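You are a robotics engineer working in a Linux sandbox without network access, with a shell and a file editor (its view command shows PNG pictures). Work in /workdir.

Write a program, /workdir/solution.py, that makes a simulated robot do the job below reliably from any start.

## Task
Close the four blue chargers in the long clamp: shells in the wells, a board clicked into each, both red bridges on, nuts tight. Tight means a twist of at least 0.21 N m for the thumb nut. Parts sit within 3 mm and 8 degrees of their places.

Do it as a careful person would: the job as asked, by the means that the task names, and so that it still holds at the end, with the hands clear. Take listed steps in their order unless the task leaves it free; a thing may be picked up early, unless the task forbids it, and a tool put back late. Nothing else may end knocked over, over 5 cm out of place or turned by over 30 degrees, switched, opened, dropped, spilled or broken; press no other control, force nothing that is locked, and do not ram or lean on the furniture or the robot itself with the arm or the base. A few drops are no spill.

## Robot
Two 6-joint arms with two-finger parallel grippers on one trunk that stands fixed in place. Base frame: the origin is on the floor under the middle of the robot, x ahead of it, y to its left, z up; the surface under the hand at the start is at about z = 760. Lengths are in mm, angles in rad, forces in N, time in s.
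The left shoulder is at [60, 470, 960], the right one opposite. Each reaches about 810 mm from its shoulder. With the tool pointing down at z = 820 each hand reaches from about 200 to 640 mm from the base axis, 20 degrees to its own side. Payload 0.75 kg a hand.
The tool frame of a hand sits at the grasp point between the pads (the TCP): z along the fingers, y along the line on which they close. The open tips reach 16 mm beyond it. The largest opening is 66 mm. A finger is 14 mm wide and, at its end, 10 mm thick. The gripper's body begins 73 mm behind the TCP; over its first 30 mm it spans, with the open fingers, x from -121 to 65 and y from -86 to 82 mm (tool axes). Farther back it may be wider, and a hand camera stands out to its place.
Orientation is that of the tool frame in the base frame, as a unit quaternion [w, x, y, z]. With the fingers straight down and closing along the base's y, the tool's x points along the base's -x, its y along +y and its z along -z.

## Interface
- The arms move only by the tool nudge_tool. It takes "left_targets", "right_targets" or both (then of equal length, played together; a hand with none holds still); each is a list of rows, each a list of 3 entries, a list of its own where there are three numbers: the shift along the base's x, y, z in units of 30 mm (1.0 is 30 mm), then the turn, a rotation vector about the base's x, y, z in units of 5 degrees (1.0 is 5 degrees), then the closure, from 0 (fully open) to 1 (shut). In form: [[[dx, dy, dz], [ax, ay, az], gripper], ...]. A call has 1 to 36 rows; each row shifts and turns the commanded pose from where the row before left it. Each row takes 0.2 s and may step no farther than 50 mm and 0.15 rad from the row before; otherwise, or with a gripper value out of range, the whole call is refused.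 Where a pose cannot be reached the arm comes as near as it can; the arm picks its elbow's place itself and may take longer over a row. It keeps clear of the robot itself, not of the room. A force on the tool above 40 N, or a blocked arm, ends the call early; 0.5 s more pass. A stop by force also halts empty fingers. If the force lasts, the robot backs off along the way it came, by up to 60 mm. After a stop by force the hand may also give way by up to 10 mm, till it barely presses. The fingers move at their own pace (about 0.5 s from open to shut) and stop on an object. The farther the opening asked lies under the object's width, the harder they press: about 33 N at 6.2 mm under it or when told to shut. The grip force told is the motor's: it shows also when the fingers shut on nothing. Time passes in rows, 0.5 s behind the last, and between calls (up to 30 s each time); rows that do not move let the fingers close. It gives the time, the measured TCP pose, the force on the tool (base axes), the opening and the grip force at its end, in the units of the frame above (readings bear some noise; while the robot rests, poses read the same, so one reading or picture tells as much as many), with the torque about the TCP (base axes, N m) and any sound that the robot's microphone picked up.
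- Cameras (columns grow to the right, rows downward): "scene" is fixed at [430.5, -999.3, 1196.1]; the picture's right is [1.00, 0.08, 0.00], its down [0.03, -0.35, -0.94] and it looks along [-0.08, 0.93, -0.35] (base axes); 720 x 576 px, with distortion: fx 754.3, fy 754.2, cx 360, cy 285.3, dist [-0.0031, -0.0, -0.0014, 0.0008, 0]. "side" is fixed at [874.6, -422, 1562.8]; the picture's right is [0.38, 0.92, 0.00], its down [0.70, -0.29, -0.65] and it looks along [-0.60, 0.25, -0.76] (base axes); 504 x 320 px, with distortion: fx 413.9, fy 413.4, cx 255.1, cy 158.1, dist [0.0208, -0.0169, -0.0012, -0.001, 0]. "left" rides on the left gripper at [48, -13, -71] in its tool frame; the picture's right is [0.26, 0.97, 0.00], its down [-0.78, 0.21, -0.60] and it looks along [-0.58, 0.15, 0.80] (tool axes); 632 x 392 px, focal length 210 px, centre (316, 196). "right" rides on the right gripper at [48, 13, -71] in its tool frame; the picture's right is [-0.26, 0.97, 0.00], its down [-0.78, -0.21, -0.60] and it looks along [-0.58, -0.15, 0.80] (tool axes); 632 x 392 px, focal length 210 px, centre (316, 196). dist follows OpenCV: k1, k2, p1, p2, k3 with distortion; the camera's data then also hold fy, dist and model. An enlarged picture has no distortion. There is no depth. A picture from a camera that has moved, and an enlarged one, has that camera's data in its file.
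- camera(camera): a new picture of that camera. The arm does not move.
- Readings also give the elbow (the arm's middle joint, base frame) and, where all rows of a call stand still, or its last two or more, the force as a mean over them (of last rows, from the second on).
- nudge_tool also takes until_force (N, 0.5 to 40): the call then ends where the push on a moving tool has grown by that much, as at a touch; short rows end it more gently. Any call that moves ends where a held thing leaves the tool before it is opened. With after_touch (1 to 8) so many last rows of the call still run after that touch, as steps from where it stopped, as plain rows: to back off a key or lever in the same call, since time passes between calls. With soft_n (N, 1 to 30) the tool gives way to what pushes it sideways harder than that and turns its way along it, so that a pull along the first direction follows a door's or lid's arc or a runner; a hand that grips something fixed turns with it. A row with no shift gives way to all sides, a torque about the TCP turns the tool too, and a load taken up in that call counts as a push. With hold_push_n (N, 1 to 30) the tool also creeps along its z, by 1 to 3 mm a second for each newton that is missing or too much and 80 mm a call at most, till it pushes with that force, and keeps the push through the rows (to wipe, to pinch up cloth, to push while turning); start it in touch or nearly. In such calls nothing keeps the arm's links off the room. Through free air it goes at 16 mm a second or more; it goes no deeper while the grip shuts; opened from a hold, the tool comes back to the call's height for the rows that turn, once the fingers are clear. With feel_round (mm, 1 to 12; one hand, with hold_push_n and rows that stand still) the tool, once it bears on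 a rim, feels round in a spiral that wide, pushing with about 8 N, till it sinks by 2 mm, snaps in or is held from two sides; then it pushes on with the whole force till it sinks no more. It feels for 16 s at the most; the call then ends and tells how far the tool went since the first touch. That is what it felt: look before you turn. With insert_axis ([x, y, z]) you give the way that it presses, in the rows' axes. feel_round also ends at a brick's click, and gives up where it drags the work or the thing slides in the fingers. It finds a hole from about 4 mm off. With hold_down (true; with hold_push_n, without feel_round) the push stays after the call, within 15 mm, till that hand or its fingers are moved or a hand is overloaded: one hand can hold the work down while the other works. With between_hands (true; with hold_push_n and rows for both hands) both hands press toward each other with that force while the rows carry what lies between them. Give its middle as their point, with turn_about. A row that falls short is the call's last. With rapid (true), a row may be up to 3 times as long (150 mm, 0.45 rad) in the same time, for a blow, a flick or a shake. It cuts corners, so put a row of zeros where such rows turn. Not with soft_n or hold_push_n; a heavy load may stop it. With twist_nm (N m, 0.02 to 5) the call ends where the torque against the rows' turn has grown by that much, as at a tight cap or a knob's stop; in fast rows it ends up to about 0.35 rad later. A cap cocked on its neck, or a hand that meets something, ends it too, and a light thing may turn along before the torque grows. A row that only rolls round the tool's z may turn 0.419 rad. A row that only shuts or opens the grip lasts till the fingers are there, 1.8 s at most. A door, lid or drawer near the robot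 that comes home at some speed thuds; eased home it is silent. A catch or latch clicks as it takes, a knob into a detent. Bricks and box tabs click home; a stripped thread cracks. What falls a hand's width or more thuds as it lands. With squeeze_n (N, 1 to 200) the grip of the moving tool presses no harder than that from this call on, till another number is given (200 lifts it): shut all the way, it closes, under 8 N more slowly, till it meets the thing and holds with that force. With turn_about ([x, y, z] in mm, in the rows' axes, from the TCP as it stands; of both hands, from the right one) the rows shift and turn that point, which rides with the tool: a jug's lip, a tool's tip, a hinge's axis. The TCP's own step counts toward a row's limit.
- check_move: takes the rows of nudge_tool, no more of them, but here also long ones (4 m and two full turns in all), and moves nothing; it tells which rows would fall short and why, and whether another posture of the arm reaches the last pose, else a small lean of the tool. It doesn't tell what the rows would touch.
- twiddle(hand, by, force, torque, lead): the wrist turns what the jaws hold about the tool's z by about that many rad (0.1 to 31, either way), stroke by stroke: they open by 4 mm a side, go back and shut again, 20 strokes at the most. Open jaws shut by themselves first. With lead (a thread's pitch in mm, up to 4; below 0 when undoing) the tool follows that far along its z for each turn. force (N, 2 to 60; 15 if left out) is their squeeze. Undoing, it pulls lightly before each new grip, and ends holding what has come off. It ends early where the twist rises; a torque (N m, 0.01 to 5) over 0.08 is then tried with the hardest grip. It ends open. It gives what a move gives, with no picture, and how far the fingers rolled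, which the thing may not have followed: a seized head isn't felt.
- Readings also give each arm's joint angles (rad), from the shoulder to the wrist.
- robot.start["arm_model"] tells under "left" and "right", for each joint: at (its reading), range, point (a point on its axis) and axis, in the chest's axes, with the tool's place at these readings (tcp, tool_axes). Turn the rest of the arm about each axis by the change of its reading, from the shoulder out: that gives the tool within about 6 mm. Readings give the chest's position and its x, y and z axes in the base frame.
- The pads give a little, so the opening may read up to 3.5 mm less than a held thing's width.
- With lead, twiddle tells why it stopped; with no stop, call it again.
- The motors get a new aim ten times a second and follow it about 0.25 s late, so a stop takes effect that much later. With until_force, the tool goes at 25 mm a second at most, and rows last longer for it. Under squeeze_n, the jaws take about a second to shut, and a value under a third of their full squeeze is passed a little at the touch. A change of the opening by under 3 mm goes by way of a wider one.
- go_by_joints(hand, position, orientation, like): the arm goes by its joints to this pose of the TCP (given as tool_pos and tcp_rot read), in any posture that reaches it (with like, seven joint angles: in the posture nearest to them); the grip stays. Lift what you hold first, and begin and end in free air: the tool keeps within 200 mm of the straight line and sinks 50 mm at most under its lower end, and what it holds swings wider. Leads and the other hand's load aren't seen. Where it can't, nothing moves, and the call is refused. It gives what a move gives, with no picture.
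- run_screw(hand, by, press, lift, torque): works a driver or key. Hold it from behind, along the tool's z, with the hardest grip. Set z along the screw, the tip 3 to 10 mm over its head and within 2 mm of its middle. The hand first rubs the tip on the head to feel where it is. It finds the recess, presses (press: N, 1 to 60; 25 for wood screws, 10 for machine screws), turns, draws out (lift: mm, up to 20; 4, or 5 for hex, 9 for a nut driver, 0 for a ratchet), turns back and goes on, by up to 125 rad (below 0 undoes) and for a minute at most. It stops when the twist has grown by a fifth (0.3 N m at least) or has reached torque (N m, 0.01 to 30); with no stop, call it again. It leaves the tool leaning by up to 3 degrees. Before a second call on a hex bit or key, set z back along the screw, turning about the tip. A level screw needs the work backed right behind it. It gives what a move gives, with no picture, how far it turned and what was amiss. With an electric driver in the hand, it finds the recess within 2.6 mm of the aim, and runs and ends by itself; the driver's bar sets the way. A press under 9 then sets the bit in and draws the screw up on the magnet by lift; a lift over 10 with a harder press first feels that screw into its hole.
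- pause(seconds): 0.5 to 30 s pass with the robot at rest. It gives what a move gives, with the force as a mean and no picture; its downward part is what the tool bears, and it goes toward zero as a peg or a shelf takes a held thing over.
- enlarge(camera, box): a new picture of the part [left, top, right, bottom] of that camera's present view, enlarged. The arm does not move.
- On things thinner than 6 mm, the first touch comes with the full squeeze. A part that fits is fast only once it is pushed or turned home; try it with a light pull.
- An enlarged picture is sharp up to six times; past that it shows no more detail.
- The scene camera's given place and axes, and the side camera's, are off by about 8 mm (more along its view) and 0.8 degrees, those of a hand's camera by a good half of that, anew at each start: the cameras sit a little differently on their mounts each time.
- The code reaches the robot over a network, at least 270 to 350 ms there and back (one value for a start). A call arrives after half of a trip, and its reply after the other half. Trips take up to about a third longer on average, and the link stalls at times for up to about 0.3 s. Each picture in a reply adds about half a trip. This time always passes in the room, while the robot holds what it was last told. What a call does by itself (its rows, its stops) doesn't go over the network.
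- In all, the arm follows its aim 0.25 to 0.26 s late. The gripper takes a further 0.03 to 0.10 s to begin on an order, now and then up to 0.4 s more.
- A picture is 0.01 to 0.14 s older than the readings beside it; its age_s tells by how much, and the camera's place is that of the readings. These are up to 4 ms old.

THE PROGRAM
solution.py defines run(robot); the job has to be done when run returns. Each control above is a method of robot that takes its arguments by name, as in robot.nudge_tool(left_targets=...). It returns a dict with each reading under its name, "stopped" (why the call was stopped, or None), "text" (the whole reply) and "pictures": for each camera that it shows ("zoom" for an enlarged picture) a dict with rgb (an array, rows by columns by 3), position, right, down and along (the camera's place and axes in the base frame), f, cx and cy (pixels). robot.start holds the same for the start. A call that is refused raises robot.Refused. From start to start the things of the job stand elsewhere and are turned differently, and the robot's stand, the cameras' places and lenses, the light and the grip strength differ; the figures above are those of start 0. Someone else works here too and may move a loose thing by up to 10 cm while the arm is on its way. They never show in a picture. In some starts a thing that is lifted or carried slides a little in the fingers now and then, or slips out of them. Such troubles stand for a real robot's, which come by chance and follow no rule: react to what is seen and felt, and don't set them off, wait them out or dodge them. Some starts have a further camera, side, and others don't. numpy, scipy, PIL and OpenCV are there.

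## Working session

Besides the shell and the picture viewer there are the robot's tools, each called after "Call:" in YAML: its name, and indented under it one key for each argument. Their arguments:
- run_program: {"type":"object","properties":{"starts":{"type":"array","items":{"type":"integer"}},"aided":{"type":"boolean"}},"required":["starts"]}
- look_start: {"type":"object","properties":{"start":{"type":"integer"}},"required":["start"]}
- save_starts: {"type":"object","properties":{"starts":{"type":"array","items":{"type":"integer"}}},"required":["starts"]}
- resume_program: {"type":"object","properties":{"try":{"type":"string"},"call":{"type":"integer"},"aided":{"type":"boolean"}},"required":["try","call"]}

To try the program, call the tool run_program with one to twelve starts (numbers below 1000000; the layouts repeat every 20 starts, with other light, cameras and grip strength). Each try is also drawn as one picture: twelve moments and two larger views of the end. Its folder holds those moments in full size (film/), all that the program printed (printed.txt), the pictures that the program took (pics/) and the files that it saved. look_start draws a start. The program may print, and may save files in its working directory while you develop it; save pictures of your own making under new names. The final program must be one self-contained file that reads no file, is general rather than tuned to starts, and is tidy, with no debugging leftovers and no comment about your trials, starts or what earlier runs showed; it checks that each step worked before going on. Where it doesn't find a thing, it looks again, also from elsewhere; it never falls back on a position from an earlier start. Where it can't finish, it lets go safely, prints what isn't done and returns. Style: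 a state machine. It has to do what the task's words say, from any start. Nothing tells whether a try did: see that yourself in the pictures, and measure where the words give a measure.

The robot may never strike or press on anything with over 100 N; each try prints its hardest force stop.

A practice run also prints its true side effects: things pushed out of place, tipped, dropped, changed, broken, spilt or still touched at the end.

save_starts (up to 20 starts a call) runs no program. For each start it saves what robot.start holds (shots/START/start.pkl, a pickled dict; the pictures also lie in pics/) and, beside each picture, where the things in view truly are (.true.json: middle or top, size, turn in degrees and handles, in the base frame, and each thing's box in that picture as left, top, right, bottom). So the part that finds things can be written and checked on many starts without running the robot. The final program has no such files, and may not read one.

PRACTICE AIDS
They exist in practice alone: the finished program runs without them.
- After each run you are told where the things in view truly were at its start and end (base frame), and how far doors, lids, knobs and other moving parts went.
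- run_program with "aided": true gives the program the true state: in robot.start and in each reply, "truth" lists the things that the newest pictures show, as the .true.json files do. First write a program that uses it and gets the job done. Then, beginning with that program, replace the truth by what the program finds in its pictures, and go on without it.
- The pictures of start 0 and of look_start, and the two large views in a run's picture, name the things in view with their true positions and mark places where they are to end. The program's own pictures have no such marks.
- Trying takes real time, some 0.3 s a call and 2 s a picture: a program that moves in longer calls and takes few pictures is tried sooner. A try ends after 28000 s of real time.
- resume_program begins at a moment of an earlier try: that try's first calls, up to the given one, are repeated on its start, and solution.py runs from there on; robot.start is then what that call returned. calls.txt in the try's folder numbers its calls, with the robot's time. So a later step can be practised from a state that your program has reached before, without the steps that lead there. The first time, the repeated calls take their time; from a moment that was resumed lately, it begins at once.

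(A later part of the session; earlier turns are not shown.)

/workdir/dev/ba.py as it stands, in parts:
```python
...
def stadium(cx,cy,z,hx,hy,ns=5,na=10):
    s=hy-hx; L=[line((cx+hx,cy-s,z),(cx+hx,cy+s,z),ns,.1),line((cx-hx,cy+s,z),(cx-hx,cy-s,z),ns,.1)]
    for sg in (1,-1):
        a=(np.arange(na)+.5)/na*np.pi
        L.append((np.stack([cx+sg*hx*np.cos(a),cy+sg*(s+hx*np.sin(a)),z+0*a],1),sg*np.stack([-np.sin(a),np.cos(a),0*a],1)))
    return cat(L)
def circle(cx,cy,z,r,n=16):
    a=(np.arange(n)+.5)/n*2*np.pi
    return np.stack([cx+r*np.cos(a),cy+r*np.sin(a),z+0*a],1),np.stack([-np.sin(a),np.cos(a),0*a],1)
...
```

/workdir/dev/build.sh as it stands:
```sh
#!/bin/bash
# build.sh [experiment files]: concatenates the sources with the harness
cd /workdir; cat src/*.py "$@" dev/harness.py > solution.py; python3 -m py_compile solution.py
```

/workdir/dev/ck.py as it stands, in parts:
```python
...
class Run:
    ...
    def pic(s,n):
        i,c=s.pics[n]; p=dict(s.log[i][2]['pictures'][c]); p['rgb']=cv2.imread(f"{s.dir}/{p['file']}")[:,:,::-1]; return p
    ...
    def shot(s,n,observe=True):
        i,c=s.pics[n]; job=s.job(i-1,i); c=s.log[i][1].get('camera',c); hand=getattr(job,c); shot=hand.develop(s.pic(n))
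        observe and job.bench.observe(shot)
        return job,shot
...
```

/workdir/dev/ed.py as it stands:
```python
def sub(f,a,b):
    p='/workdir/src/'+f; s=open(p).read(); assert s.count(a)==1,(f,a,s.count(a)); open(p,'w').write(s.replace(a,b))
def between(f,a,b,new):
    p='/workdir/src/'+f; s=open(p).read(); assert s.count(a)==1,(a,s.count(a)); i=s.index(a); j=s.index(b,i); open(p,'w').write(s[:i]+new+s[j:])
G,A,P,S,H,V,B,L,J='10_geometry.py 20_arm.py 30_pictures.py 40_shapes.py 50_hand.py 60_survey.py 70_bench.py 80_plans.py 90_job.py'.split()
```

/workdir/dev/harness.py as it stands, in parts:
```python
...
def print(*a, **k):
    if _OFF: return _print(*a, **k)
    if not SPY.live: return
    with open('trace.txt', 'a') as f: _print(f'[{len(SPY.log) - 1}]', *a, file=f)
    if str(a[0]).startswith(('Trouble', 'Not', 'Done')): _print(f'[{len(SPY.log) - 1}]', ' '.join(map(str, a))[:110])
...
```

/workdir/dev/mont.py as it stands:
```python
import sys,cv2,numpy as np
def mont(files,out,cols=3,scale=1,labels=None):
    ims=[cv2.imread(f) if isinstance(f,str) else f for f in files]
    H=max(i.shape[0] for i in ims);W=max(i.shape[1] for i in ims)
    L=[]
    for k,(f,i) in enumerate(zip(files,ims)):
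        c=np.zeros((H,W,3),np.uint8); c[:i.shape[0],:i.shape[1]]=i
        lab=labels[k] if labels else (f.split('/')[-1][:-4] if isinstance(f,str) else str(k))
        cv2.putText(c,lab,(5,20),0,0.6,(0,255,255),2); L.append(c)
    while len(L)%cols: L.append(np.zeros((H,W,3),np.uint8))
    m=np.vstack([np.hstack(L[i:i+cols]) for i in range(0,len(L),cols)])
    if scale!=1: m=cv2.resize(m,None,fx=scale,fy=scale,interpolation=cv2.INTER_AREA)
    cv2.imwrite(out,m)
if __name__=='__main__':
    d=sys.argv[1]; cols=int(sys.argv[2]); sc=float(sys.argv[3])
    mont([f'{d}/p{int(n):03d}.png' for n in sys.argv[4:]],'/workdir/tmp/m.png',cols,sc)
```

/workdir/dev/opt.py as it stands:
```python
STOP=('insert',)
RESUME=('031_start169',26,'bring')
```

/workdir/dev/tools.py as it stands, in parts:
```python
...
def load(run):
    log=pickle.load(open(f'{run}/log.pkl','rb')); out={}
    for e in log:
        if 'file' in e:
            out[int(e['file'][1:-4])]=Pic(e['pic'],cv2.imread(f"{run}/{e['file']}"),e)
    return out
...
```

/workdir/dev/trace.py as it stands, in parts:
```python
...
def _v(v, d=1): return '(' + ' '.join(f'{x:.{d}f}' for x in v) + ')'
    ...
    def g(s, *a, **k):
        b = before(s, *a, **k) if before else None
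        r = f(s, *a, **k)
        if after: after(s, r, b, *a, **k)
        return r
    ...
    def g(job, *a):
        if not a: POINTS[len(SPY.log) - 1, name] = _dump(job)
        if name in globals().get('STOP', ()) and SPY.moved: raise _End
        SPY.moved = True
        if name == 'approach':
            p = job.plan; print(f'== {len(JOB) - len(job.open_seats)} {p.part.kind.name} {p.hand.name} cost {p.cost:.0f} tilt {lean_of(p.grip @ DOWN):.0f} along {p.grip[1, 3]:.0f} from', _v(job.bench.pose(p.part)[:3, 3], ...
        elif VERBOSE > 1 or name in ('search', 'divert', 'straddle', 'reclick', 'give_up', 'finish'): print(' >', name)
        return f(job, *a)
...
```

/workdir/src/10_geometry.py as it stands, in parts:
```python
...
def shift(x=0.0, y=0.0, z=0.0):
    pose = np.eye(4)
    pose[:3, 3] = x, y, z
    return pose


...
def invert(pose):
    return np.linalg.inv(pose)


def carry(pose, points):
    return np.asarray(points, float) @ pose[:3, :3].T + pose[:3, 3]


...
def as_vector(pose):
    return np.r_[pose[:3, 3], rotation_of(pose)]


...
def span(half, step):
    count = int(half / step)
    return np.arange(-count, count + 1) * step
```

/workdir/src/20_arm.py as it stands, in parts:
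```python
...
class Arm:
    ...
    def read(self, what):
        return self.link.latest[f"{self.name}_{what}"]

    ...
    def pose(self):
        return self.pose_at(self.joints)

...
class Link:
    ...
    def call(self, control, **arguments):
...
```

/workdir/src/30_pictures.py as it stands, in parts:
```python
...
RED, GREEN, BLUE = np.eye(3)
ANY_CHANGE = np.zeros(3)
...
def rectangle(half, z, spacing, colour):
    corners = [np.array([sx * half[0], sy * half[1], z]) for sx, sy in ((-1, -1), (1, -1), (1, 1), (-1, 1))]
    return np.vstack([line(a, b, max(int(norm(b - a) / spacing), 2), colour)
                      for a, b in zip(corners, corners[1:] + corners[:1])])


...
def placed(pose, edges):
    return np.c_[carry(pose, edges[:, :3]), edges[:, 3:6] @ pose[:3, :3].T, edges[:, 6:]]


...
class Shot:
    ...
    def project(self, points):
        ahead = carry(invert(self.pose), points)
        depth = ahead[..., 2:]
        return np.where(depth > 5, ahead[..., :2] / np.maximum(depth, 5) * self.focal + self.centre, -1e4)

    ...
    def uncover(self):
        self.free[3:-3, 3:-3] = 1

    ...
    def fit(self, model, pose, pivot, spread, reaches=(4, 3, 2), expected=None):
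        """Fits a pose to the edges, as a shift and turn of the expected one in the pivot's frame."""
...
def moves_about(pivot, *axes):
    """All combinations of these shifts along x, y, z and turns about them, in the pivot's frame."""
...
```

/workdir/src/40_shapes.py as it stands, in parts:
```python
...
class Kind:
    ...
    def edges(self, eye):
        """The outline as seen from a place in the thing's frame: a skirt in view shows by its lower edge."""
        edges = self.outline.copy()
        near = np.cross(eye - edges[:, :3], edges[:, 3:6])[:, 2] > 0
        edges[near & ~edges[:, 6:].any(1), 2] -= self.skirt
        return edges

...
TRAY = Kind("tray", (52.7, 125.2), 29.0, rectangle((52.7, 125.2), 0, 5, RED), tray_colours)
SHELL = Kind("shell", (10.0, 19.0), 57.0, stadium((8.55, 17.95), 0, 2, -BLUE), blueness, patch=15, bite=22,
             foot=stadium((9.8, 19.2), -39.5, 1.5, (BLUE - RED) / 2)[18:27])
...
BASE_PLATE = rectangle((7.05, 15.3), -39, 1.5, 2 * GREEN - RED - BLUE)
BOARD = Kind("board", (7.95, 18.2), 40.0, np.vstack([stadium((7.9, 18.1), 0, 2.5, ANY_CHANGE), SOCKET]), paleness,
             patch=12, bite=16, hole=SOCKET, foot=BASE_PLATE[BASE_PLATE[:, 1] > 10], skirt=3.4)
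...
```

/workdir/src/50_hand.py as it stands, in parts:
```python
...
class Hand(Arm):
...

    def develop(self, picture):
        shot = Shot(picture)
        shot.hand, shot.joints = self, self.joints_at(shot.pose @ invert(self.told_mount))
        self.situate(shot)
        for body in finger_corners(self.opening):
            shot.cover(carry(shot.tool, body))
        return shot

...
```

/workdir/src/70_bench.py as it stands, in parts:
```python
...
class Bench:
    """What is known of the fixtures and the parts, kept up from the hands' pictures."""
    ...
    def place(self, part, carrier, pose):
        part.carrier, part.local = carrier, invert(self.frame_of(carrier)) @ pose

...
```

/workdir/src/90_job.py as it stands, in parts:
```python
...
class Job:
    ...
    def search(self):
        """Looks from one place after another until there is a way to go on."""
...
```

View /workdir/tmp/m.png

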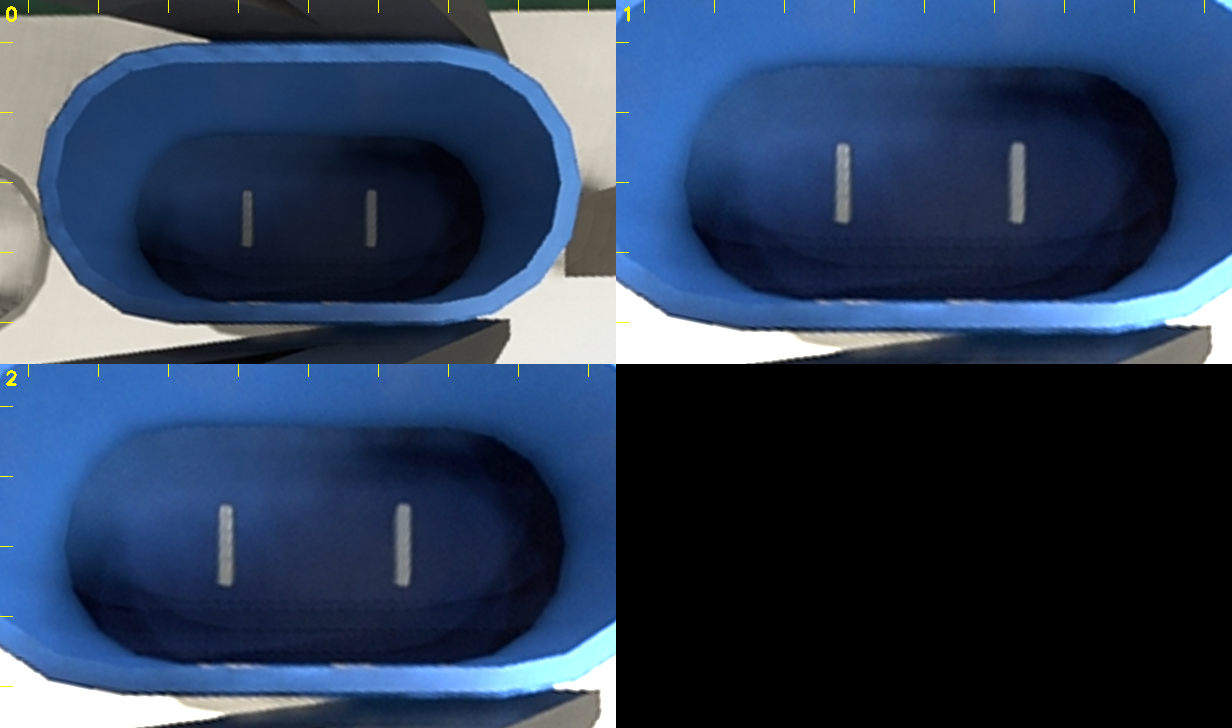

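```bash
cd /workdir/dev; cat > e1.py <<'E'
from ed import *
sub(H,'''    def develop(self, picture):''','''    def close_up(self, pixel):
        """A shot of what lies round this pixel, three times enlarged."""
        x, y = np.clip(pixel, [105, 65], [525, 325]).astype(int).tolist()
        reply = self.link.call("enlarge", camera=self.name, box=[x - 105, y - 65, x + 105, y + 65])
        return self.develop(reply["pictures"]["zoom"])

    def develop(self, picture):''')
E
python3 e1.py; cd ..; echo "STOP=()
JOB[:]=JOB[:8]" > dev/opt.py
cat > dev/x7.py <<'E'
# enlarged pictures of the load, and the prong fit
PRONGS=np.vstack([placed(shift(y=y),rectangle((2.9,.55),-38,.7,RED)) for y in (-6.35,6.35)])
OUTER=stadium((9.85,19.1),0,1.5,ANY_CHANGE)
_cl=Bench.confirm_load
def confirm_load(s,shot):
    h=shot.hand; expected=s.pose(h.load); r=_cl(s,shot); P=s.pose(h.load); z=h.close_up(shot.project(P[:3,3])); z.uncover()
    if h.load.kind is SHELL and r:
        eye=carry(invert(P),z.eye); rim=np.vstack([SHELL.outline,OUTER]); sp=[.4,5,5,8,.4,.6]
        f=z.fit(rim,P,P,sp,reaches=(6,4)); Q=f.pose
        cross=PRONGS[:,:2]+(eye[:2]-PRONGS[:,:2])*38/(38+eye[2]); pr=PRONGS[(abs(cross)<[7,13]).all(1)]
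        if len(pr)>8:
            Q=z.search(pr,Q,moves_about(Q,[0],[0],[0],span(8,.25),span(1,.5),[0])); g=z.fit(np.vstack([rim,pr]),Q,Q,sp,reaches=(4,3)); Q=g.pose
            k=z.fit(pr,Q,Q,[.01]*6,reaches=(2,)).support
        else: k=-1
        print('   zoom',f'p{SPY.n}','eye',_v(eye),'rim',_v(as_vector(invert(P)@f.pose)),'prongs',_v(as_vector(invert(P)@Q)),len(pr),f'{k:.2f}')
        if k>.5: s.place(h.load,h,Q)
    return r
Bench.confirm_load=confirm_load
E
dev/build.sh dev/opt.py dev/trace.py dev/x7.py
```

```text
(no output)
```

Call:
run_program:
  starts: [169,162,178,165,161,166]
  aided: true

```text
start 169: the program ran to its end; ended at 1097 s after 654 calls; force stops 0; side effects: none; picture: runs/033_start169/film.png
truly, at the start (base frame, mm): blue shell middle [477.0, 245.0, 793.0], turned -90.0 degrees; blue shell middle [477.0, 185.0, 793.0], turned -90.0 degrees; blue shell middle [477.0, 125.0, 793.0], turned -90.0 degrees; blue shell middle [478.0, 65.0, 793.0], turned -90.0 degrees; red bridge middle [445.0, 350.0, 767.0], turned -29.0 degrees; red bridge middle [337.0, 266.0, 767.0], turned -124.0 degrees; tested board middle [423.0, 245.0, 791.0], turned -89.0 degrees; tested board middle [423.0, 185.0, 791.0], turned -89.0 degrees; tested board middle [424.0, 125.0, 791.0], turned -89.0 degrees; tested board middle [424.0, 65.0, 791.0], turned -89.0 degrees; thumb nut middle [297.0, -64.0, 768.0], turned -81.0 degrees; thumb nut middle [377.0, -208.0, 768.0], turned -40.0 degrees; grey kit tray middle [450.0, 155.0, 774.0], turned -90.0 degrees; usb test plug middle [553.0, 125.0, 764.0], turned -90.0 degrees; tester power button middle [594.0, 175.0, 787.0], slid to -0.0 (shut 0.0, open 3.0); test button middle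 [594.0, 222.0, 787.0], slid to -0.0 (shut 0.0, open 3.0)
truly, at the end (base frame, mm): blue shell middle [461.0, -79.0, 792.0], turned -90.0 degrees; blue shell middle [460.0, -279.0, 792.0], turned -90.0 degrees; blue shell middle [460.0, -207.0, 792.0], turned -90.0 degrees; blue shell middle [460.0, -149.0, 792.0], turned -90.0 degrees; red bridge middle [445.0, 350.0, 767.0], turned -29.0 degrees; red bridge middle [337.0, 266.0, 767.0], turned -124.0 degrees; tested board middle [460.0, -279.0, 804.0], turned -89.0 degrees; tested board middle [460.0, -207.0, 804.0], turned -93.0 degrees; tested board middle [460.0, -149.0, 804.0], turned -91.0 degrees; tested board middle [461.0, -79.0, 804.0], turned -89.0 degrees; thumb nut middle [297.0, -64.0, 768.0], turned -81.0 degrees; thumb nut middle [377.0, -208.0, 768.0], turned -40.0 degrees; grey kit tray middle [450.0, 154.0, 774.0], turned -89.0 degrees; test button middle [594.0, 222.0, 787.0], slid to -0.0 (shut 0.0, open 3.0); screw tub middle [540.0, 600.0, 888.0], turned -90.0 degrees; tester power button middle [594.0, 175.0, 787.0], slid to -0.0 (shut 0.0, open 3.0)
truly, parts that move: tester power button slides from 0 (shut) to 3 (open) mm: -0 at the start, -0 to -0 on the way, -0 at the end; test button slides from 0 (shut) to 3 (open) mm: -0 at the start, -0 to -0 on the way, -0 at the end
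[92] Trouble: the shell stopped 8 mm over its seat.
[358] Trouble: the board stopped 14 mm over its seat.
[374] Trouble: the board stopped 14 mm over its seat.
[476] Trouble: the board stopped 15 mm over its seat.
[654] Done: the four chargers are closed in the clamp and both nuts are tight.
real time 919 calls 654 pics 70

start 162: the program ran to its end; ended at 1095 s after 690 calls; force stops 0; side effects: none; picture: runs/033_start162/film.png
truly, at the start (base frame, mm): blue shell middle [487.0, 192.0, 793.0], turned -96.0 degrees; blue shell middle [480.0, 133.0, 793.0], turned -96.0 degrees; blue shell middle [474.0, 73.0, 793.0], turned -96.0 degrees; blue shell middle [468.0, 13.0, 793.0], turned -96.0 degrees; red bridge middle [324.0, 134.0, 767.0], turned -116.0 degrees; red bridge middle [337.0, -71.0, 767.0], turned 100.0 degrees; tested board middle [433.0, 198.0, 791.0], turned -96.0 degrees; tested board middle [427.0, 138.0, 791.0], turned -96.0 degrees; tested board middle [420.0, 79.0, 791.0], turned -96.0 degrees; tested board middle [414.0, 19.0, 791.0], turned -96.0 degrees; thumb nut middle [377.0, -202.0, 768.0], turned -53.0 degrees; thumb nut middle [511.0, -71.0, 768.0], turned 13.0 degrees; grey kit tray middle [450.0, 106.0, 774.0], turned -96.0 degrees; usb test plug middle [553.0, 75.0, 764.0], turned -90.0 degrees; tester power button middle [594.0, 125.0, 787.0], slid to -0.0 (shut 0.0, open 3.0); test button middle [594.0, 172.0, 787.0], slid to -0.0 (shut 0.0, open 3.0)
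truly, at the end (base frame, mm): blue shell middle [461.0, -332.0, 792.0], turned -90.0 degrees; blue shell middle [461.0, -259.0, 792.0], turned -91.0 degrees; blue shell middle [460.0, -201.0, 792.0], turned -90.0 degrees; blue shell middle [461.0, -128.0, 792.0], turned -91.0 degrees; red bridge middle [324.0, 134.0, 767.0], turned -116.0 degrees; red bridge middle [337.0, -71.0, 767.0], turned 100.0 degrees; tested board middle [461.0, -332.0, 804.0], turned -89.0 degrees; tested board middle [461.0, -259.0, 804.0], turned -91.0 degrees; tested board middle [460.0, -201.0, 804.0], turned -91.0 degrees; tested board middle [461.0, -128.0, 804.0], turned -90.0 degrees; thumb nut middle [377.0, -202.0, 768.0], turned -53.0 degrees; thumb nut middle [511.0, -71.0, 768.0], turned 13.0 degrees; grey kit tray middle [450.0, 105.0, 774.0], turned -95.0 degrees
truly, parts that move: tester power button slides from 0 (shut) to 3 (open) mm: -0 at the start, -0 to -0 on the way, -0 at the end; test button slides from 0 (shut) to 3 (open) mm: -0 at the start, -0 to -0 on the way, -0 at the end
[139] Trouble: the shell stopped 9 mm over its seat.
[175] Trouble: the fingers sank too far down the shell.
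[383] Trouble: the board stopped 15 mm over its seat.
[400] Trouble: the board stopped 15 mm over its seat.
[613] Trouble: the board stopped 17 mm over its seat.
[690] Done: the four chargers are closed in the clamp and both nuts are tight.
real time 953 calls 690 pics 69

start 178: the program ran to its end; ended at 861 s after 527 calls; force stops 0; side effects: none; picture: runs/033_start178/film.png
truly, at the start (base frame, mm): blue shell middle [417.0, 151.0, 793.0], turned -87.0 degrees; blue shell middle [420.0, 91.0, 793.0], turned -87.0 degrees; blue shell middle [423.0, 31.0, 793.0], turned -87.0 degrees; blue shell middle [426.0, -29.0, 793.0], turned -87.0 degrees; red bridge middle [271.0, 100.0, 767.0], turned 116.0 degrees; red bridge middle [258.0, -128.0, 767.0], turned -111.0 degrees; tested board middle [363.0, 148.0, 791.0], turned -87.0 degrees; tested board middle [366.0, 88.0, 791.0], turned -87.0 degrees; tested board middle [369.0, 28.0, 791.0], turned -87.0 degrees; tested board middle [372.0, -32.0, 791.0], turned -87.0 degrees; thumb nut middle [320.0, -158.0, 768.0], turned 16.0 degrees; thumb nut middle [260.0, -329.0, 768.0], turned -71.0 degrees; grey kit tray middle [394.0, 59.0, 774.0], turned -87.0 degrees; test button middle [544.0, 122.0, 787.0], slid to -0.0 (shut 0.0, open 3.0); usb test plug middle [503.0, 25.0, 764.0], turned -90.0 degrees; fitted charger board middle [567.0, -64.0, 770.0], turned -105.0 degrees
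truly, at the end (base frame, mm): blue shell middle [410.0, -381.0, 792.0], turned -90.0 degrees; blue shell middle [410.0, -309.0, 792.0], turned -90.0 degrees; blue shell middle [410.0, -253.0, 792.0], turned -90.0 degrees; blue shell middle [411.0, -177.0, 792.0], turned -90.0 degrees; red bridge middle [271.0, 100.0, 767.0], turned 116.0 degrees; red bridge middle [258.0, -128.0, 767.0], turned -111.0 degrees; tested board middle [410.0, -381.0, 804.0], turned -89.0 degrees; tested board middle [410.0, -309.0, 804.0], turned -88.0 degrees; tested board middle [410.0, -253.0, 804.0], turned -89.0 degrees; tested board middle [411.0, -177.0, 804.0], turned -90.0 degrees; thumb nut middle [320.0, -158.0, 768.0], turned 16.0 degrees; thumb nut middle [260.0, -329.0, 768.0], turned -71.0 degrees; screw tub middle [490.0, 500.0, 888.0], turned -90.0 degrees; grey kit tray middle [392.0, 60.0, 774.0], turned -87.0 degrees; test button middle [544.0, 122.0, 787.0], slid to -0.0 (shut 0.0, open 3.0); sponge middle [630.0, 500.0, 866.0]
truly, parts that move: test button slides from 0 (shut) to 3 (open) mm: -0 at the start, -0 to -0 on the way, -0 at the end; tester power button slides from 0 (shut) to 3 (open) mm: -0 at the start, -0 to -0 on the way, -0 at the end
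[149] Trouble: the fingers sank too far down the shell.
[527] Done: the four chargers are closed in the clamp and both nuts are tight.
real time 689 calls 527 pics 53

start 165: the program ran to its end; ended at 1120 s after 676 calls; force stops 0; side effects: none; picture: runs/033_start165/film.png
truly, at the start (base frame, mm): blue shell middle [434.0, 226.0, 793.0], turned -87.0 degrees; blue shell middle [436.0, 166.0, 793.0], turned -87.0 degrees; blue shell middle [439.0, 106.0, 793.0], turned -87.0 degrees; blue shell middle [442.0, 46.0, 793.0], turned -87.0 degrees; red bridge middle [287.0, 109.0, 767.0], turned -130.0 degrees; red bridge middle [284.0, -188.0, 767.0], turned -166.0 degrees; tested board middle [380.0, 223.0, 791.0], turned -87.0 degrees; tested board middle [383.0, 163.0, 791.0], turned -87.0 degrees; tested board middle [385.0, 103.0, 791.0], turned -87.0 degrees; tested board middle [388.0, 43.0, 791.0], turned -87.0 degrees; thumb nut middle [316.0, -101.0, 768.0], turned -7.0 degrees; thumb nut middle [257.0, -260.0, 768.0], turned -99.0 degrees; grey kit tray middle [411.0, 134.0, 774.0], turned -87.0 degrees; fitted charger board middle [567.0, -14.0, 770.0], turned -105.0 degrees; fitted charger board middle [591.0, -116.0, 770.0], turned -50.0 degrees; charger middle [578.0, -17.0, 770.0], turned -105.0 degrees
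truly, at the end (base frame, mm): blue shell middle [411.0, -332.0, 792.0], turned -90.0 degrees; blue shell middle [411.0, -259.0, 792.0], turned -90.0 degrees; blue shell middle [410.0, -202.0, 792.0], turned -91.0 degrees; blue shell middle [411.0, -129.0, 792.0], turned -91.0 degrees; red bridge middle [287.0, 109.0, 767.0], turned -130.0 degrees; red bridge middle [284.0, -188.0, 767.0], turned -166.0 degrees; tested board middle [411.0, -332.0, 804.0], turned -90.0 degrees; tested board middle [411.0, -259.0, 804.0], turned -90.0 degrees; tested board middle [410.0, -202.0, 804.0], turned -91.0 degrees; tested board middle [411.0, -129.0, 804.0], turned -90.0 degrees; thumb nut middle [316.0, -101.0, 768.0], turned -7.0 degrees; thumb nut middle [257.0, -260.0, 768.0], turned -99.0 degrees; grey kit tray middle [415.0, 135.0, 774.0], turned -86.0 degrees; screw tub middle [490.0, 550.0, 888.0], turned -90.0 degrees; test button middle [544.0, 172.0, 787.0], slid to -0.0 (shut 0.0, open 3.0); tester power button middle [544.0, 125.0, 787.0], slid to -0.0 (shut 0.0, open 3.0)
truly, parts that move: test button slides from 0 (shut) to 3 (open) mm: -0 at the start, -0 to -0 on the way, -0 at the end; tester power button slides from 0 (shut) to 3 (open) mm: -0 at the start, -0 to -0 on the way, -0 at the end
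[22] Trouble: the fingers sank too far down the shell.
[254] Trouble: the shell stopped 15 mm over its seat.
[510] Trouble: the fingers sank too far down the board.
[595] Trouble: the board stopped 15 mm over its seat.
[676] Done: the four chargers are closed in the clamp and both nuts are tight.
real time 924 calls 676 pics 70

start 161: the program ran to its end; ended at 938 s after 576 calls; force stops 0; side effects: none; picture: runs/033_start161/film.png
truly, at the start (base frame, mm): blue shell middle [383.0, 200.0, 793.0], turned -98.0 degrees; blue shell middle [375.0, 141.0, 793.0], turned -98.0 degrees; blue shell middle [366.0, 81.0, 793.0], turned -98.0 degrees; blue shell middle [357.0, 22.0, 793.0], turned -98.0 degrees; red bridge middle [243.0, 211.0, 767.0], turned 94.0 degrees; red bridge middle [325.0, -285.0, 767.0], turned -99.0 degrees; tested board middle [330.0, 208.0, 791.0], turned -98.0 degrees; tested board middle [321.0, 149.0, 791.0], turned -98.0 degrees; tested board middle [313.0, 89.0, 791.0], turned -98.0 degrees; tested board middle [304.0, 30.0, 791.0], turned -98.0 degrees; thumb nut middle [235.0, -54.0, 768.0], turned -98.0 degrees; thumb nut middle [260.0, -115.0, 768.0], turned 85.0 degrees; grey kit tray middle [344.0, 115.0, 774.0], turned -98.0 degrees; fitted charger board middle [567.0, -14.0, 770.0], turned -105.0 degrees; usb test plug middle [503.0, 75.0, 764.0], turned -90.0 degrees; charger middle [578.0, -17.0, 770.0], turned -105.0 degrees
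truly, at the end (base frame, mm): blue shell middle [410.0, -331.0, 792.0], turned -91.0 degrees; blue shell middle [410.0, -260.0, 792.0], turned -90.0 degrees; blue shell middle [411.0, -201.0, 792.0], turned -90.0 degrees; blue shell middle [410.0, -130.0, 792.0], turned -92.0 degrees; red bridge middle [243.0, 211.0, 767.0], turned 94.0 degrees; red bridge middle [325.0, -285.0, 767.0], turned -99.0 degrees; tested board middle [410.0, -331.0, 804.0], turned -89.0 degrees; tested board middle [410.0, -260.0, 804.0], turned -90.0 degrees; tested board middle [411.0, -201.0, 804.0], turned -89.0 degrees; tested board middle [410.0, -130.0, 804.0], turned -90.0 degrees; thumb nut middle [235.0, -54.0, 768.0], turned -98.0 degrees; thumb nut middle [260.0, -115.0, 768.0], turned 85.0 degrees; grey kit tray middle [347.0, 117.0, 774.0], turned -97.0 degrees; screw tub middle [490.0, 550.0, 888.0], turned -90.0 degrees; test button middle [544.0, 172.0, 787.0], slid to -0.0 (shut 0.0, open 3.0); tester power button middle [544.0, 125.0, 787.0], slid to -0.0 (shut 0.0, open 3.0)
truly, parts that move: test button slides from 0 (shut) to 3 (open) mm: -0 at the start, -0 to -0 on the way, -0 at the end; tester power button slides from 0 (shut) to 3 (open) mm: -0 at the start, -0 to -0 on the way, -0 at the end
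[64] Trouble: the fingers sank too far down the shell.
[350] Trouble: the board stopped 33 mm over its seat.
[576] Done: the four chargers are closed in the clamp and both nuts are tight.
real time 778 calls 576 pics 60

start 166: the program ran to its end; ended at 846 s after 512 calls; force stops 0; side effects: none; picture: runs/033_start166/film.png
truly, at the start (base frame, mm): blue shell middle [532.0, 70.0, 793.0], turned -95.0 degrees; blue shell middle [527.0, 11.0, 793.0], turned -95.0 degrees; blue shell middle [522.0, -49.0, 793.0], turned -95.0 degrees; blue shell middle [517.0, -109.0, 793.0], turned -95.0 degrees; red bridge middle [391.0, 133.0, 767.0], turned 86.0 degrees; red bridge middle [372.0, -27.0, 767.0], turned -87.0 degrees; tested board middle [478.0, 75.0, 791.0], turned -95.0 degrees; tested board middle [473.0, 15.0, 791.0], turned -95.0 degrees; tested board middle [468.0, -45.0, 791.0], turned -95.0 degrees; tested board middle [463.0, -104.0, 791.0], turned -95.0 degrees; thumb nut middle [432.0, -288.0, 768.0], turned -21.0 degrees; thumb nut middle [371.0, -297.0, 768.0], turned -163.0 degrees; grey kit tray middle [497.0, -17.0, 774.0], turned -95.0 degrees; test button middle [644.0, 72.0, 787.0], slid to -0.0 (shut 0.0, open 3.0); tester power button middle [644.0, 25.0, 787.0], slid to -0.0 (shut 0.0, open 3.0); usb test plug middle [603.0, -25.0, 764.0], turned -90.0 degrees
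truly, at the end (base frame, mm): blue shell middle [510.0, -432.0, 792.0], turned -90.0 degrees; blue shell middle [511.0, -360.0, 792.0], turned -90.0 degrees; blue shell middle [511.0, -302.0, 792.0], turned -90.0 degrees; blue shell middle [511.0, -229.0, 792.0], turned -90.0 degrees; red bridge middle [391.0, 133.0, 767.0], turned 86.0 degrees; red bridge middle [372.0, -27.0, 767.0], turned -87.0 degrees; tested board middle [510.0, -432.0, 804.0], turned -87.0 degrees; tested board middle [511.0, -360.0, 804.0], turned -89.0 degrees; tested board middle [511.0, -302.0, 804.0], turned -91.0 degrees; tested board middle [511.0, -229.0, 804.0], turned -88.0 degrees; thumb nut middle [432.0, -288.0, 768.0], turned -21.0 degrees; thumb nut middle [371.0, -297.0, 768.0], turned -163.0 degrees; screw tub middle [590.0, 450.0, 888.0], turned -90.0 degrees
truly, parts that move: test button slides from 0 (shut) to 3 (open) mm: -0 at the start, -0 to -0 on the way, -0 at the end; tester power button slides from 0 (shut) to 3 (open) mm: -0 at the start, -0 to -0 on the way, -0 at the end
[186] Trouble: the shell stopped 9 mm over its seat.
[512] Done: the four chargers are closed in the clamp and both nuts are tight.
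real time 701 calls 512 pics 59
```

```bash
cd /workdir; for r in runs/033_*; do echo $r; grep -E "== . shell|zoom|Trouble: the shell" $r/trace.txt | awk '/==/{h=$5" "$9;next}{print h,$0}' | sed 's/  */ /g; s/-0\.0/0/g' | cut -c1-150; done | head -70
```

```text
runs/033_start161
right 0 [27] zoom p11 eye (9.0 37.9 60.9) rim (0.1 0.2 0.5 0.7 0.0 0) prongs (0.1 0 0 -0.5 0.2 0.2) 20 1.00
right 16 [84] zoom p17 eye (8.9 18.6 67.6) rim (0.1 0.2 0.5 -0.4 0 0.1) prongs (0.1 0.2 0.4 -1.1 0.0 0.2) 40 0.87
left 0 [126] zoom p21 eye (-12.8 50.5 65.4) rim (0.0 0.0 -0.7 1.0 0 0) prongs (0.0 0.0 -0.7 1.0 0 0) 0 -1.00
right 0 [164] zoom p25 eye (8.5 36.0 59.5) rim (0.0 0.2 0.5 0.6 0.0 -0.2) prongs (0 0 0.0 -0.5 0.2 0) 20 1.00
left 0 [203] zoom p29 eye (-12.7 50.2 64.7) rim (0 0.1 -0.8 1.0 0.0 0.0) prongs (0 0.1 -0.8 1.0 0.0 0.0) 0 -1.00
right 0 [244] zoom p33 eye (8.7 38.6 60.8) rim (0 0.3 0.5 0.6 0 0.1) prongs (-0.1 0.1 0 -0.4 0.2 0.2) 20 1.00
runs/033_start162
right 16 [27] zoom p11 eye (18.0 24.5 73.6) rim (0.2 0.2 0.7 0.6 0 -0.2) prongs (0.1 0.2 0.3 -0.7 0.4 0.2) 28 0.89
right 36 [73] zoom p15 eye (17.9 -3.6 81.2) rim (0.1 -0.1 0.7 -0.4 -0.1 0.2) prongs (0.1 -0.1 0.6 -0.1 0.2 0.2) 32 1.00
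left 16 [119] zoom p19 eye (-10.9 19.3 68.9) rim (-0.2 0.2 0.5 0.5 0.2 -0.9) prongs (-0.1 0.4 -0.2 3.4 0.0 -0.3) 40 0.87
left 16 [139] Trouble: the shell stopped 9 mm over its seat.
left 16 [142] zoom p21 eye (-11.1 19.3 69.5) rim (-0.2 0.4 0.9 4.7 -0.1 0.4) prongs (-0.2 0.5 0.6 3.2 -0.1 0.2) 40 0.88
right 16 [197] zoom p26 eye (17.5 24.1 72.6) rim (0.1 0.2 0.8 0.9 0.1 -0.4) prongs (0.1 0.2 0.5 -0.6 0.7 0.0) 28 0.88
left 16 [240] zoom p30 eye (-10.7 18.1 71.3) rim (-0.1 0.2 0.4 0.7 0.1 -0.9) prongs (0.0 0.4 -0.4 3.8 -0.1 -0.4) 40 0.96
right 16 [278] zoom p34 eye (17.8 25.2 73.3) rim (0.0 0.2 0.5 -0.1 -0.1 -0.1) prongs (0 0.2 0.3 -1.2 0.0 0.2) 22 0.93
runs/033_start165
right 20 [45] zoom p12 eye (12.8 23.5 80.3) rim (0.2 0.3 0.9 -0.8 0 -0.1) prongs (0.1 0.4 0.6 -2.3 0.0 0.1) 40 0.98
left 0 [83] zoom p16 eye (-12.8 43.7 63.7) rim (-0.1 0.7 0.5 0.6 0 0.1) prongs (0 0.7 0.1 -1.3 -0.2 -0.2) 20 0.85
right 20 [123] zoom p20 eye (12.8 19.9 78.1) rim (0.2 0.3 0.6 0.6 -0.1 0) prongs (0.1 0.4 0.4 -0.4 0 0.2) 40 1.00
left 0 [167] zoom p24 eye (-12.9 42.0 63.9) rim (-0.1 0.3 -0.3 0.8 0.1 -0.1) prongs (0.0 0 -0.9 -0.6 0.1 -0.6) 20 0.79
right 20 [206] zoom p28 eye (12.7 21.4 79.1) rim (0.0 0.3 0.4 0.6 -0.1 0.0) prongs (0 0.4 0.2 -0.4 0.0 0.2) 40 0.99
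left 0 [247] zoom p32 eye (-12.6 42.4 62.5) rim (0 0.3 -0.4 1.0 0 0.1) prongs (0.1 -0.1 -1.1 -0.6 -0.2 -0.3) 20 0.81
left 0 [254] Trouble: the shell stopped 15 mm over its seat.
left 0 [257] zoom p34 eye (-12.4 42.5 63.2) rim (-0.1 0.3 0.2 1.0 0.1 0.1) prongs (0.1 -0.2 -0.5 -0.6 0 -0.3) 20 0.80
right 20 [297] zoom p38 eye (12.6 23.0 77.5) rim (-0.1 0.4 0.6 -1.2 -0.1 0.2) prongs (-0.1 0.4 0.4 -2.1 0.0 0.3) 40 0.96
runs/033_start166
right 0 [28] zoom p11 eye (14.9 50.5 65.9) rim (0.2 0.6 0.8 0.8 0.1 -0.1) prongs (0.2 0.6 0.8 0.8 0.1 -0.1) 0 -1.00
right 16 [69] zoom p15 eye (14.8 29.4 75.3) rim (0.1 0.3 0.9 0.7 -0.1 -0.1) prongs (0.0 0.2 0.4 -0.9 0.4 0.5) 20 1.00
right 36 [110] zoom p19 eye (14.8 -2.1 81.7) rim (0.1 0.1 1.0 -0.6 0 0.1) prongs (0.0 0 0.9 0.1 0.4 0.0) 40 1.00
left 40 [167] zoom p32 eye (-15.0 -12.2 78.6) rim (-0.2 -0.2 0.6 0.8 0.0 0.1) prongs (-0.2 -0.2 0.7 0.2 0.1 -0.1) 40 1.00
left 40 [186] Trouble: the shell stopped 9 mm over its seat.
left 40 [189] zoom p34 eye (-15.2 -13.6 79.0) rim (-0.3 -0.3 1.2 2.0 0.0 0.4) prongs (-0.3 -0.2 1.3 1.2 0.1 0.2) 40 0.99
right 36 [230] zoom p38 eye (14.7 -3.7 82.3) rim (0.1 0.1 1.0 0.8 0.0 0) prongs (0.1 0.1 0.9 0.9 0.4 0) 40 1.00
runs/033_start169
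right 36 [26] zoom p11 eye (8.1 0.7 81.9) rim (-0.3 0.3 -1.4 1.4 -0.1 -0.3) prongs (-0.4 0.7 -2.0 -1.3 0.2 -0.1) 40 1.00
left 0 [74] zoom p17 eye (-9.6 48.6 63.3) rim (-0.2 0.9 1.0 0.7 0.1 0) prongs (-0.2 0.9 1.0 0.7 0.1 0) 0 -1.00
left 0 [92] Trouble: the shell stopped 8 mm over its seat.
left 0 [95] zoom p19 eye (-9.3 48.7 63.7) rim (-0.3 1.0 1.5 0.8 0.1 -0.2) prongs (-0.3 1.0 1.5 0.8 0.1 -0.2) 0 -1.00
right 40 [128] zoom p23 eye (8.8 -7.2 83.7) rim (0.1 -0.1 1.1 -0.2 0 0.3) prongs (0.1 -0.1 1.1 -0.4 -0.6 0.4) 40 1.00
left 0 [164] zoom p27 eye (-9.1 47.4 60.8) rim (-0.1 0.6 0.3 1.0 0.1 -0.1) prongs (-0.1 0.6 0.3 1.0 0.1 -0.1) 0 -1.00
right 36 [207] zoom p31 eye (8.6 -2.3 87.1) rim (0.1 0.1 1.2 -1.4 0 0.3) prongs (0.0 0.0 1.2 -0.2 0 0.2) 40 1.00
left 36 [243] zoom p35 eye (-9.4 -4.1 77.2) rim (-0.3 0.2 1.6 -1.4 0.0 -0.4) prongs (-0.2 0.0 1.6 0.6 0.5 -0.1) 40 0.97
runs/033_start178
right 0 [31] zoom p11 eye (11.1 51.2 67.5) rim (0.1 0.7 0.9 0.9 0.1 0.2) prongs (0.1 0.7 0.9 0.9 0.1 0.2) 0 -1.00
right 16 [70] zoom p15 eye (11.1 28.0 76.7) rim (0.0 0.2 0.7 0.4 -0.1 -0.1) prongs (0 0.2 0.5 -0.8 -0.4 0.1) 20 0.99
left 0 [112] zoom p19 eye (-11.5 47.4 61.5) rim (-0.1 0.7 0.8 0.8 -0.1 0.0) prongs (-0.1 0.7 0.8 0.8 -0.1 0.0) 0 -1.00
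right 16 [174] zoom p24 eye (10.8 28.5 78.1) rim (0.1 0.4 0.9 -0.1 0 -0.2) prongs (0.0 0.4 0.7 -1.0 0.4 0.0) 20 1.00
left 0 [211] zoom p28 eye (-11.4 45.2 61.2) rim (0.1 -0.2 -0.7 -1.3 0.2 -0.6) prongs (0.1 -0.2 -0.7 -1.3 0.2 -0.6) 0 -1.00
right 16 [256] zoom p32 eye (10.9 28.5 76.4) rim (0.0 0.3 0.9 1.2 0 -0.2) prongs (0 0.3 0.4 -0.8 0.4 0.2) 20 1.00
```

```bash
cd /workdir; cat > dev/z2.py <<'E'
import re,glob,sys
from mont import *
ims=[];lab=[];seen=set()
for f in sorted(glob.glob('/workdir/runs/033*/trace.txt')):
    for l in open(f):
        if '==' in l: h=l.split()
        if ' load ' in l and h[3]=='board' and (h[4],h[8]) not in seen:
            seen.add((h[4],h[8])); n=int(re.search(r'p(\d+)',l).group(1))+1
            im=cv2.imread(f.replace('trace.txt',f'p{n:03d}.png'))[:,130:500]; ims.append(im); lab.append(f'{f[-13:-10]} p{n} {h[4]} {h[8]}')
o=sorted(range(len(ims)),key=lambda i:int(lab[i].split()[-1]))[::max(1,len(ims)//8)][:12]
mont([ims[i] for i in o],'/workdir/tmp/m.png',4,labels=[lab[i] for i in o])
E
cd dev; python3 z2.py
```

```text
(no output)
```

View /workdir/tmp/m.png

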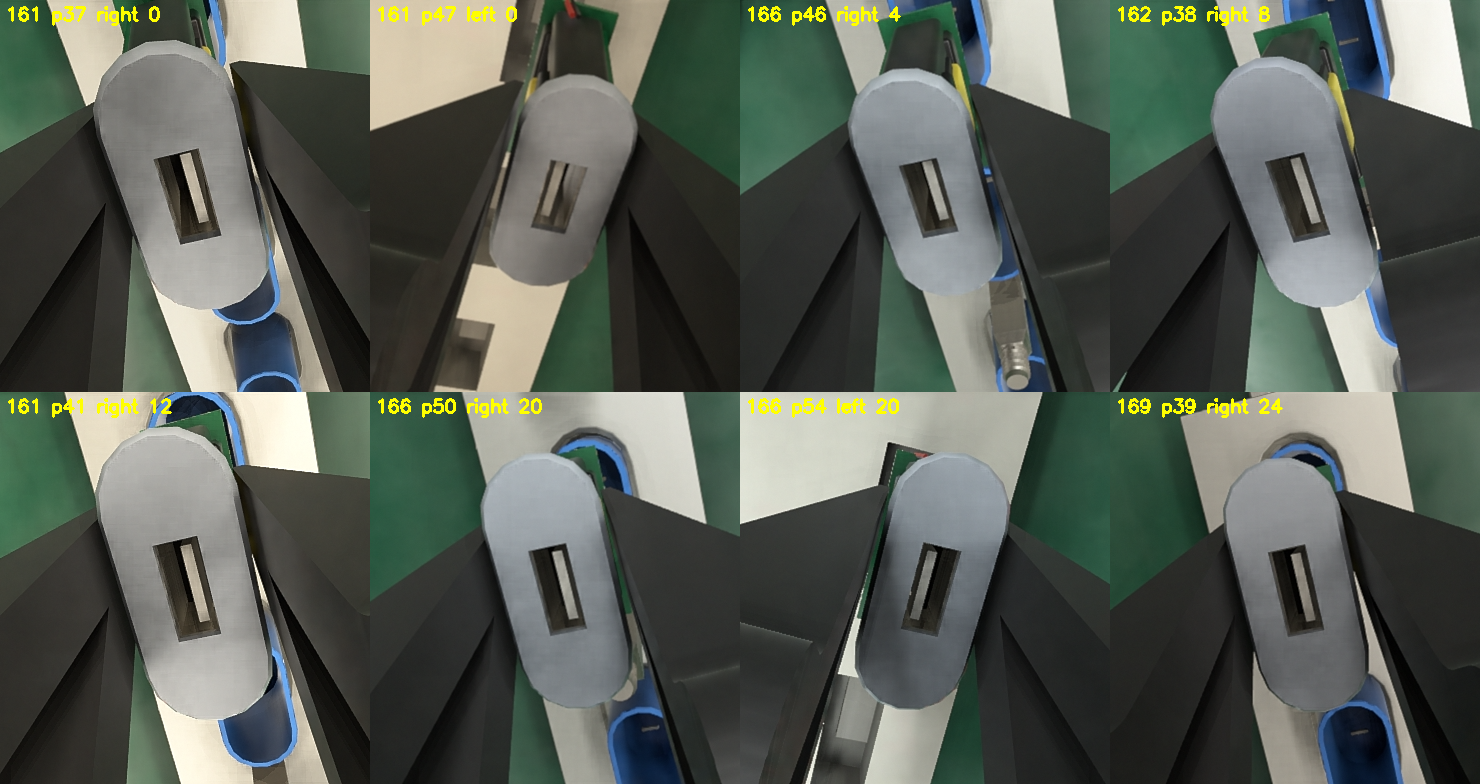

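```bash
cd /workdir; cat > dev/s17.py <<'E'
"""insertions: where the foot was when it reached the mouth, and the outcome"""
import re,glob,sys,numpy as np
PR=[(0,0),(0,0),(.9,0),(-.9,0),(0,2),(0,-2),(1.8,0),(-1.8,0)]
kind,where=sys.argv[1:3]
for f in sorted(sum((glob.glob(f'runs/{a}*/trace.txt') for a in sys.argv[3:]),[])):
    L=open(f).read().split('\n'); out=[]
    for j,l in enumerate(L):
        if '==' in l:
            if out: print(f[5:8],f[14:17],h[4][0],h[8],*out)
            h=l.split(); k=0; out=[]; on=h[3]==kind and f'to {where}' in l
        if 'lower' in l and on and (' load ' in L[j-1] or 'zoom' in L[j-1]):
            s=np.array(re.findall(r'\[(\S+) (\S+) z(\S+) F(-?\d+)',l),float); m=re.search(r'stopped (\d+)',L[j+1]); p=np.array(PR[k%8])*(1 if h[4]=='right' else -1); k+=1
            out.append(f'X{m.group(1)}({s[-2,0]+p[0]:.1f},{s[-2,1]+p[1]:.1f})' if m else f'ok({s[-3,0]+p[0]:.1f},{s[-3,1]+p[1]:.1f})')
    if out: print(f[5:8],f[14:17],h[4][0],h[8],*out)
E
python3 dev/s17.py board tray 026 031 033; echo; python3 dev/s17.py board clamp 026 031 033 | grep X; python3 dev/s17.py board clamp 026 031 033 | wc -l
```

```text
026 145 l 0 ok(-0.5,0.7) ok(-0.3,-0.4)
026 147 l 0 ok(0.1,-0.8)

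031 161 r 12 X35(1.7,0.9) ok(-1.3,0.3)
031 161 r 0 X33(-0.7,0.9) X35(0.0,-0.2) ok(2.1,0.6)
031 163 r 0 X32(2.6,0.0) ok(0.9,0.0)
031 165 r 8 X34(1.8,0.4) ok(0.8,-0.6)
031 168 r 0 X33(1.9,1.9) ok(-0.7,0.8)
031 179 r 8 X36(1.5,0.6) ok(-0.2,1.3)
033 161 r 12 X33(0.6,0.5) ok(0.6,-0.4)
71Traceback (most recent call last):
  File "/workdir/dev/s17.py", line 13, in <module>
    out.append(f'X{m.group(1)}({s[-2,0]+p[0]:.1f},{s[-2,1]+p[1]:.1f})' if m else f'ok({s[-3,0]+p[0]:.1f},{s[-3,1]+p[1]:.1f})')
                                                                                       ~^^^^^^
IndexError: index -3 is out of bounds for axis 0 with size 1
```

```bash
cd /workdir; cat > dev/z3.py <<'E'
from ck import *
ims=[]
for run,n in (('033_start161',47),('033_start166',54),('033_start169',45),('033_start162',47),('033_start166',46),('033_start166',50)):
    R=Run(run); i,c=R.pics[n]
    if c!='zoom': n+=1; i,c=R.pics[n]
    if c!='zoom': print('no',run,n); continue
    job=R.job(i,i); h=job.hand; s=h.develop(R.pic(n)); s.uncover(); P=job.bench.pose(h.load); print(run,n,job.key,carry(invert(P),s.eye))
    im=np.ascontiguousarray(np.clip(s.rgb*1.3,0,255).astype(np.uint8)[:,:,::-1])
    E=np.vstack([BOARD.edges(carry(invert(P),s.eye)),BASE_PLATE]); px=s.project(carry(P,E[:,:3]))
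    if job.plan.seat.carrier is TRAY: px=np.vstack([px,s.project(carry(job.bench.atlas.pose(TRAY)@shift(*job.plan.seat.local[:2,3]),rectangle((7.2,17.8),0,2,RED)[:,:3]))])
    im=cv2.resize(im,None,fx=1.6,fy=1.6,interpolation=cv2.INTER_CUBIC)
    for x,y in (px+.5)*1.6-.5: cv2.circle(im,(int(round(x)),int(round(y))),1,(0,0,255),-1)
    ims.append(im[:500,270:760])
mont(ims,'/workdir/tmp/m.png',3)
E
cd dev; python3 z3.py
```

```text
033_start161 47 (404, 'insert') [-12.81  51.83  73.6 ]
033_start166 54 (431, 'insert') [-14.98  19.18  82.74]
033_start169 45 (361, 'insert') [-9.55 47.74 70.32]
no 033_start162 48
033_start166 46 (324, 'insert') [14.26 45.21 73.64]
033_start166 50 (378, 'insert') [14.31 21.95 81.79]
```

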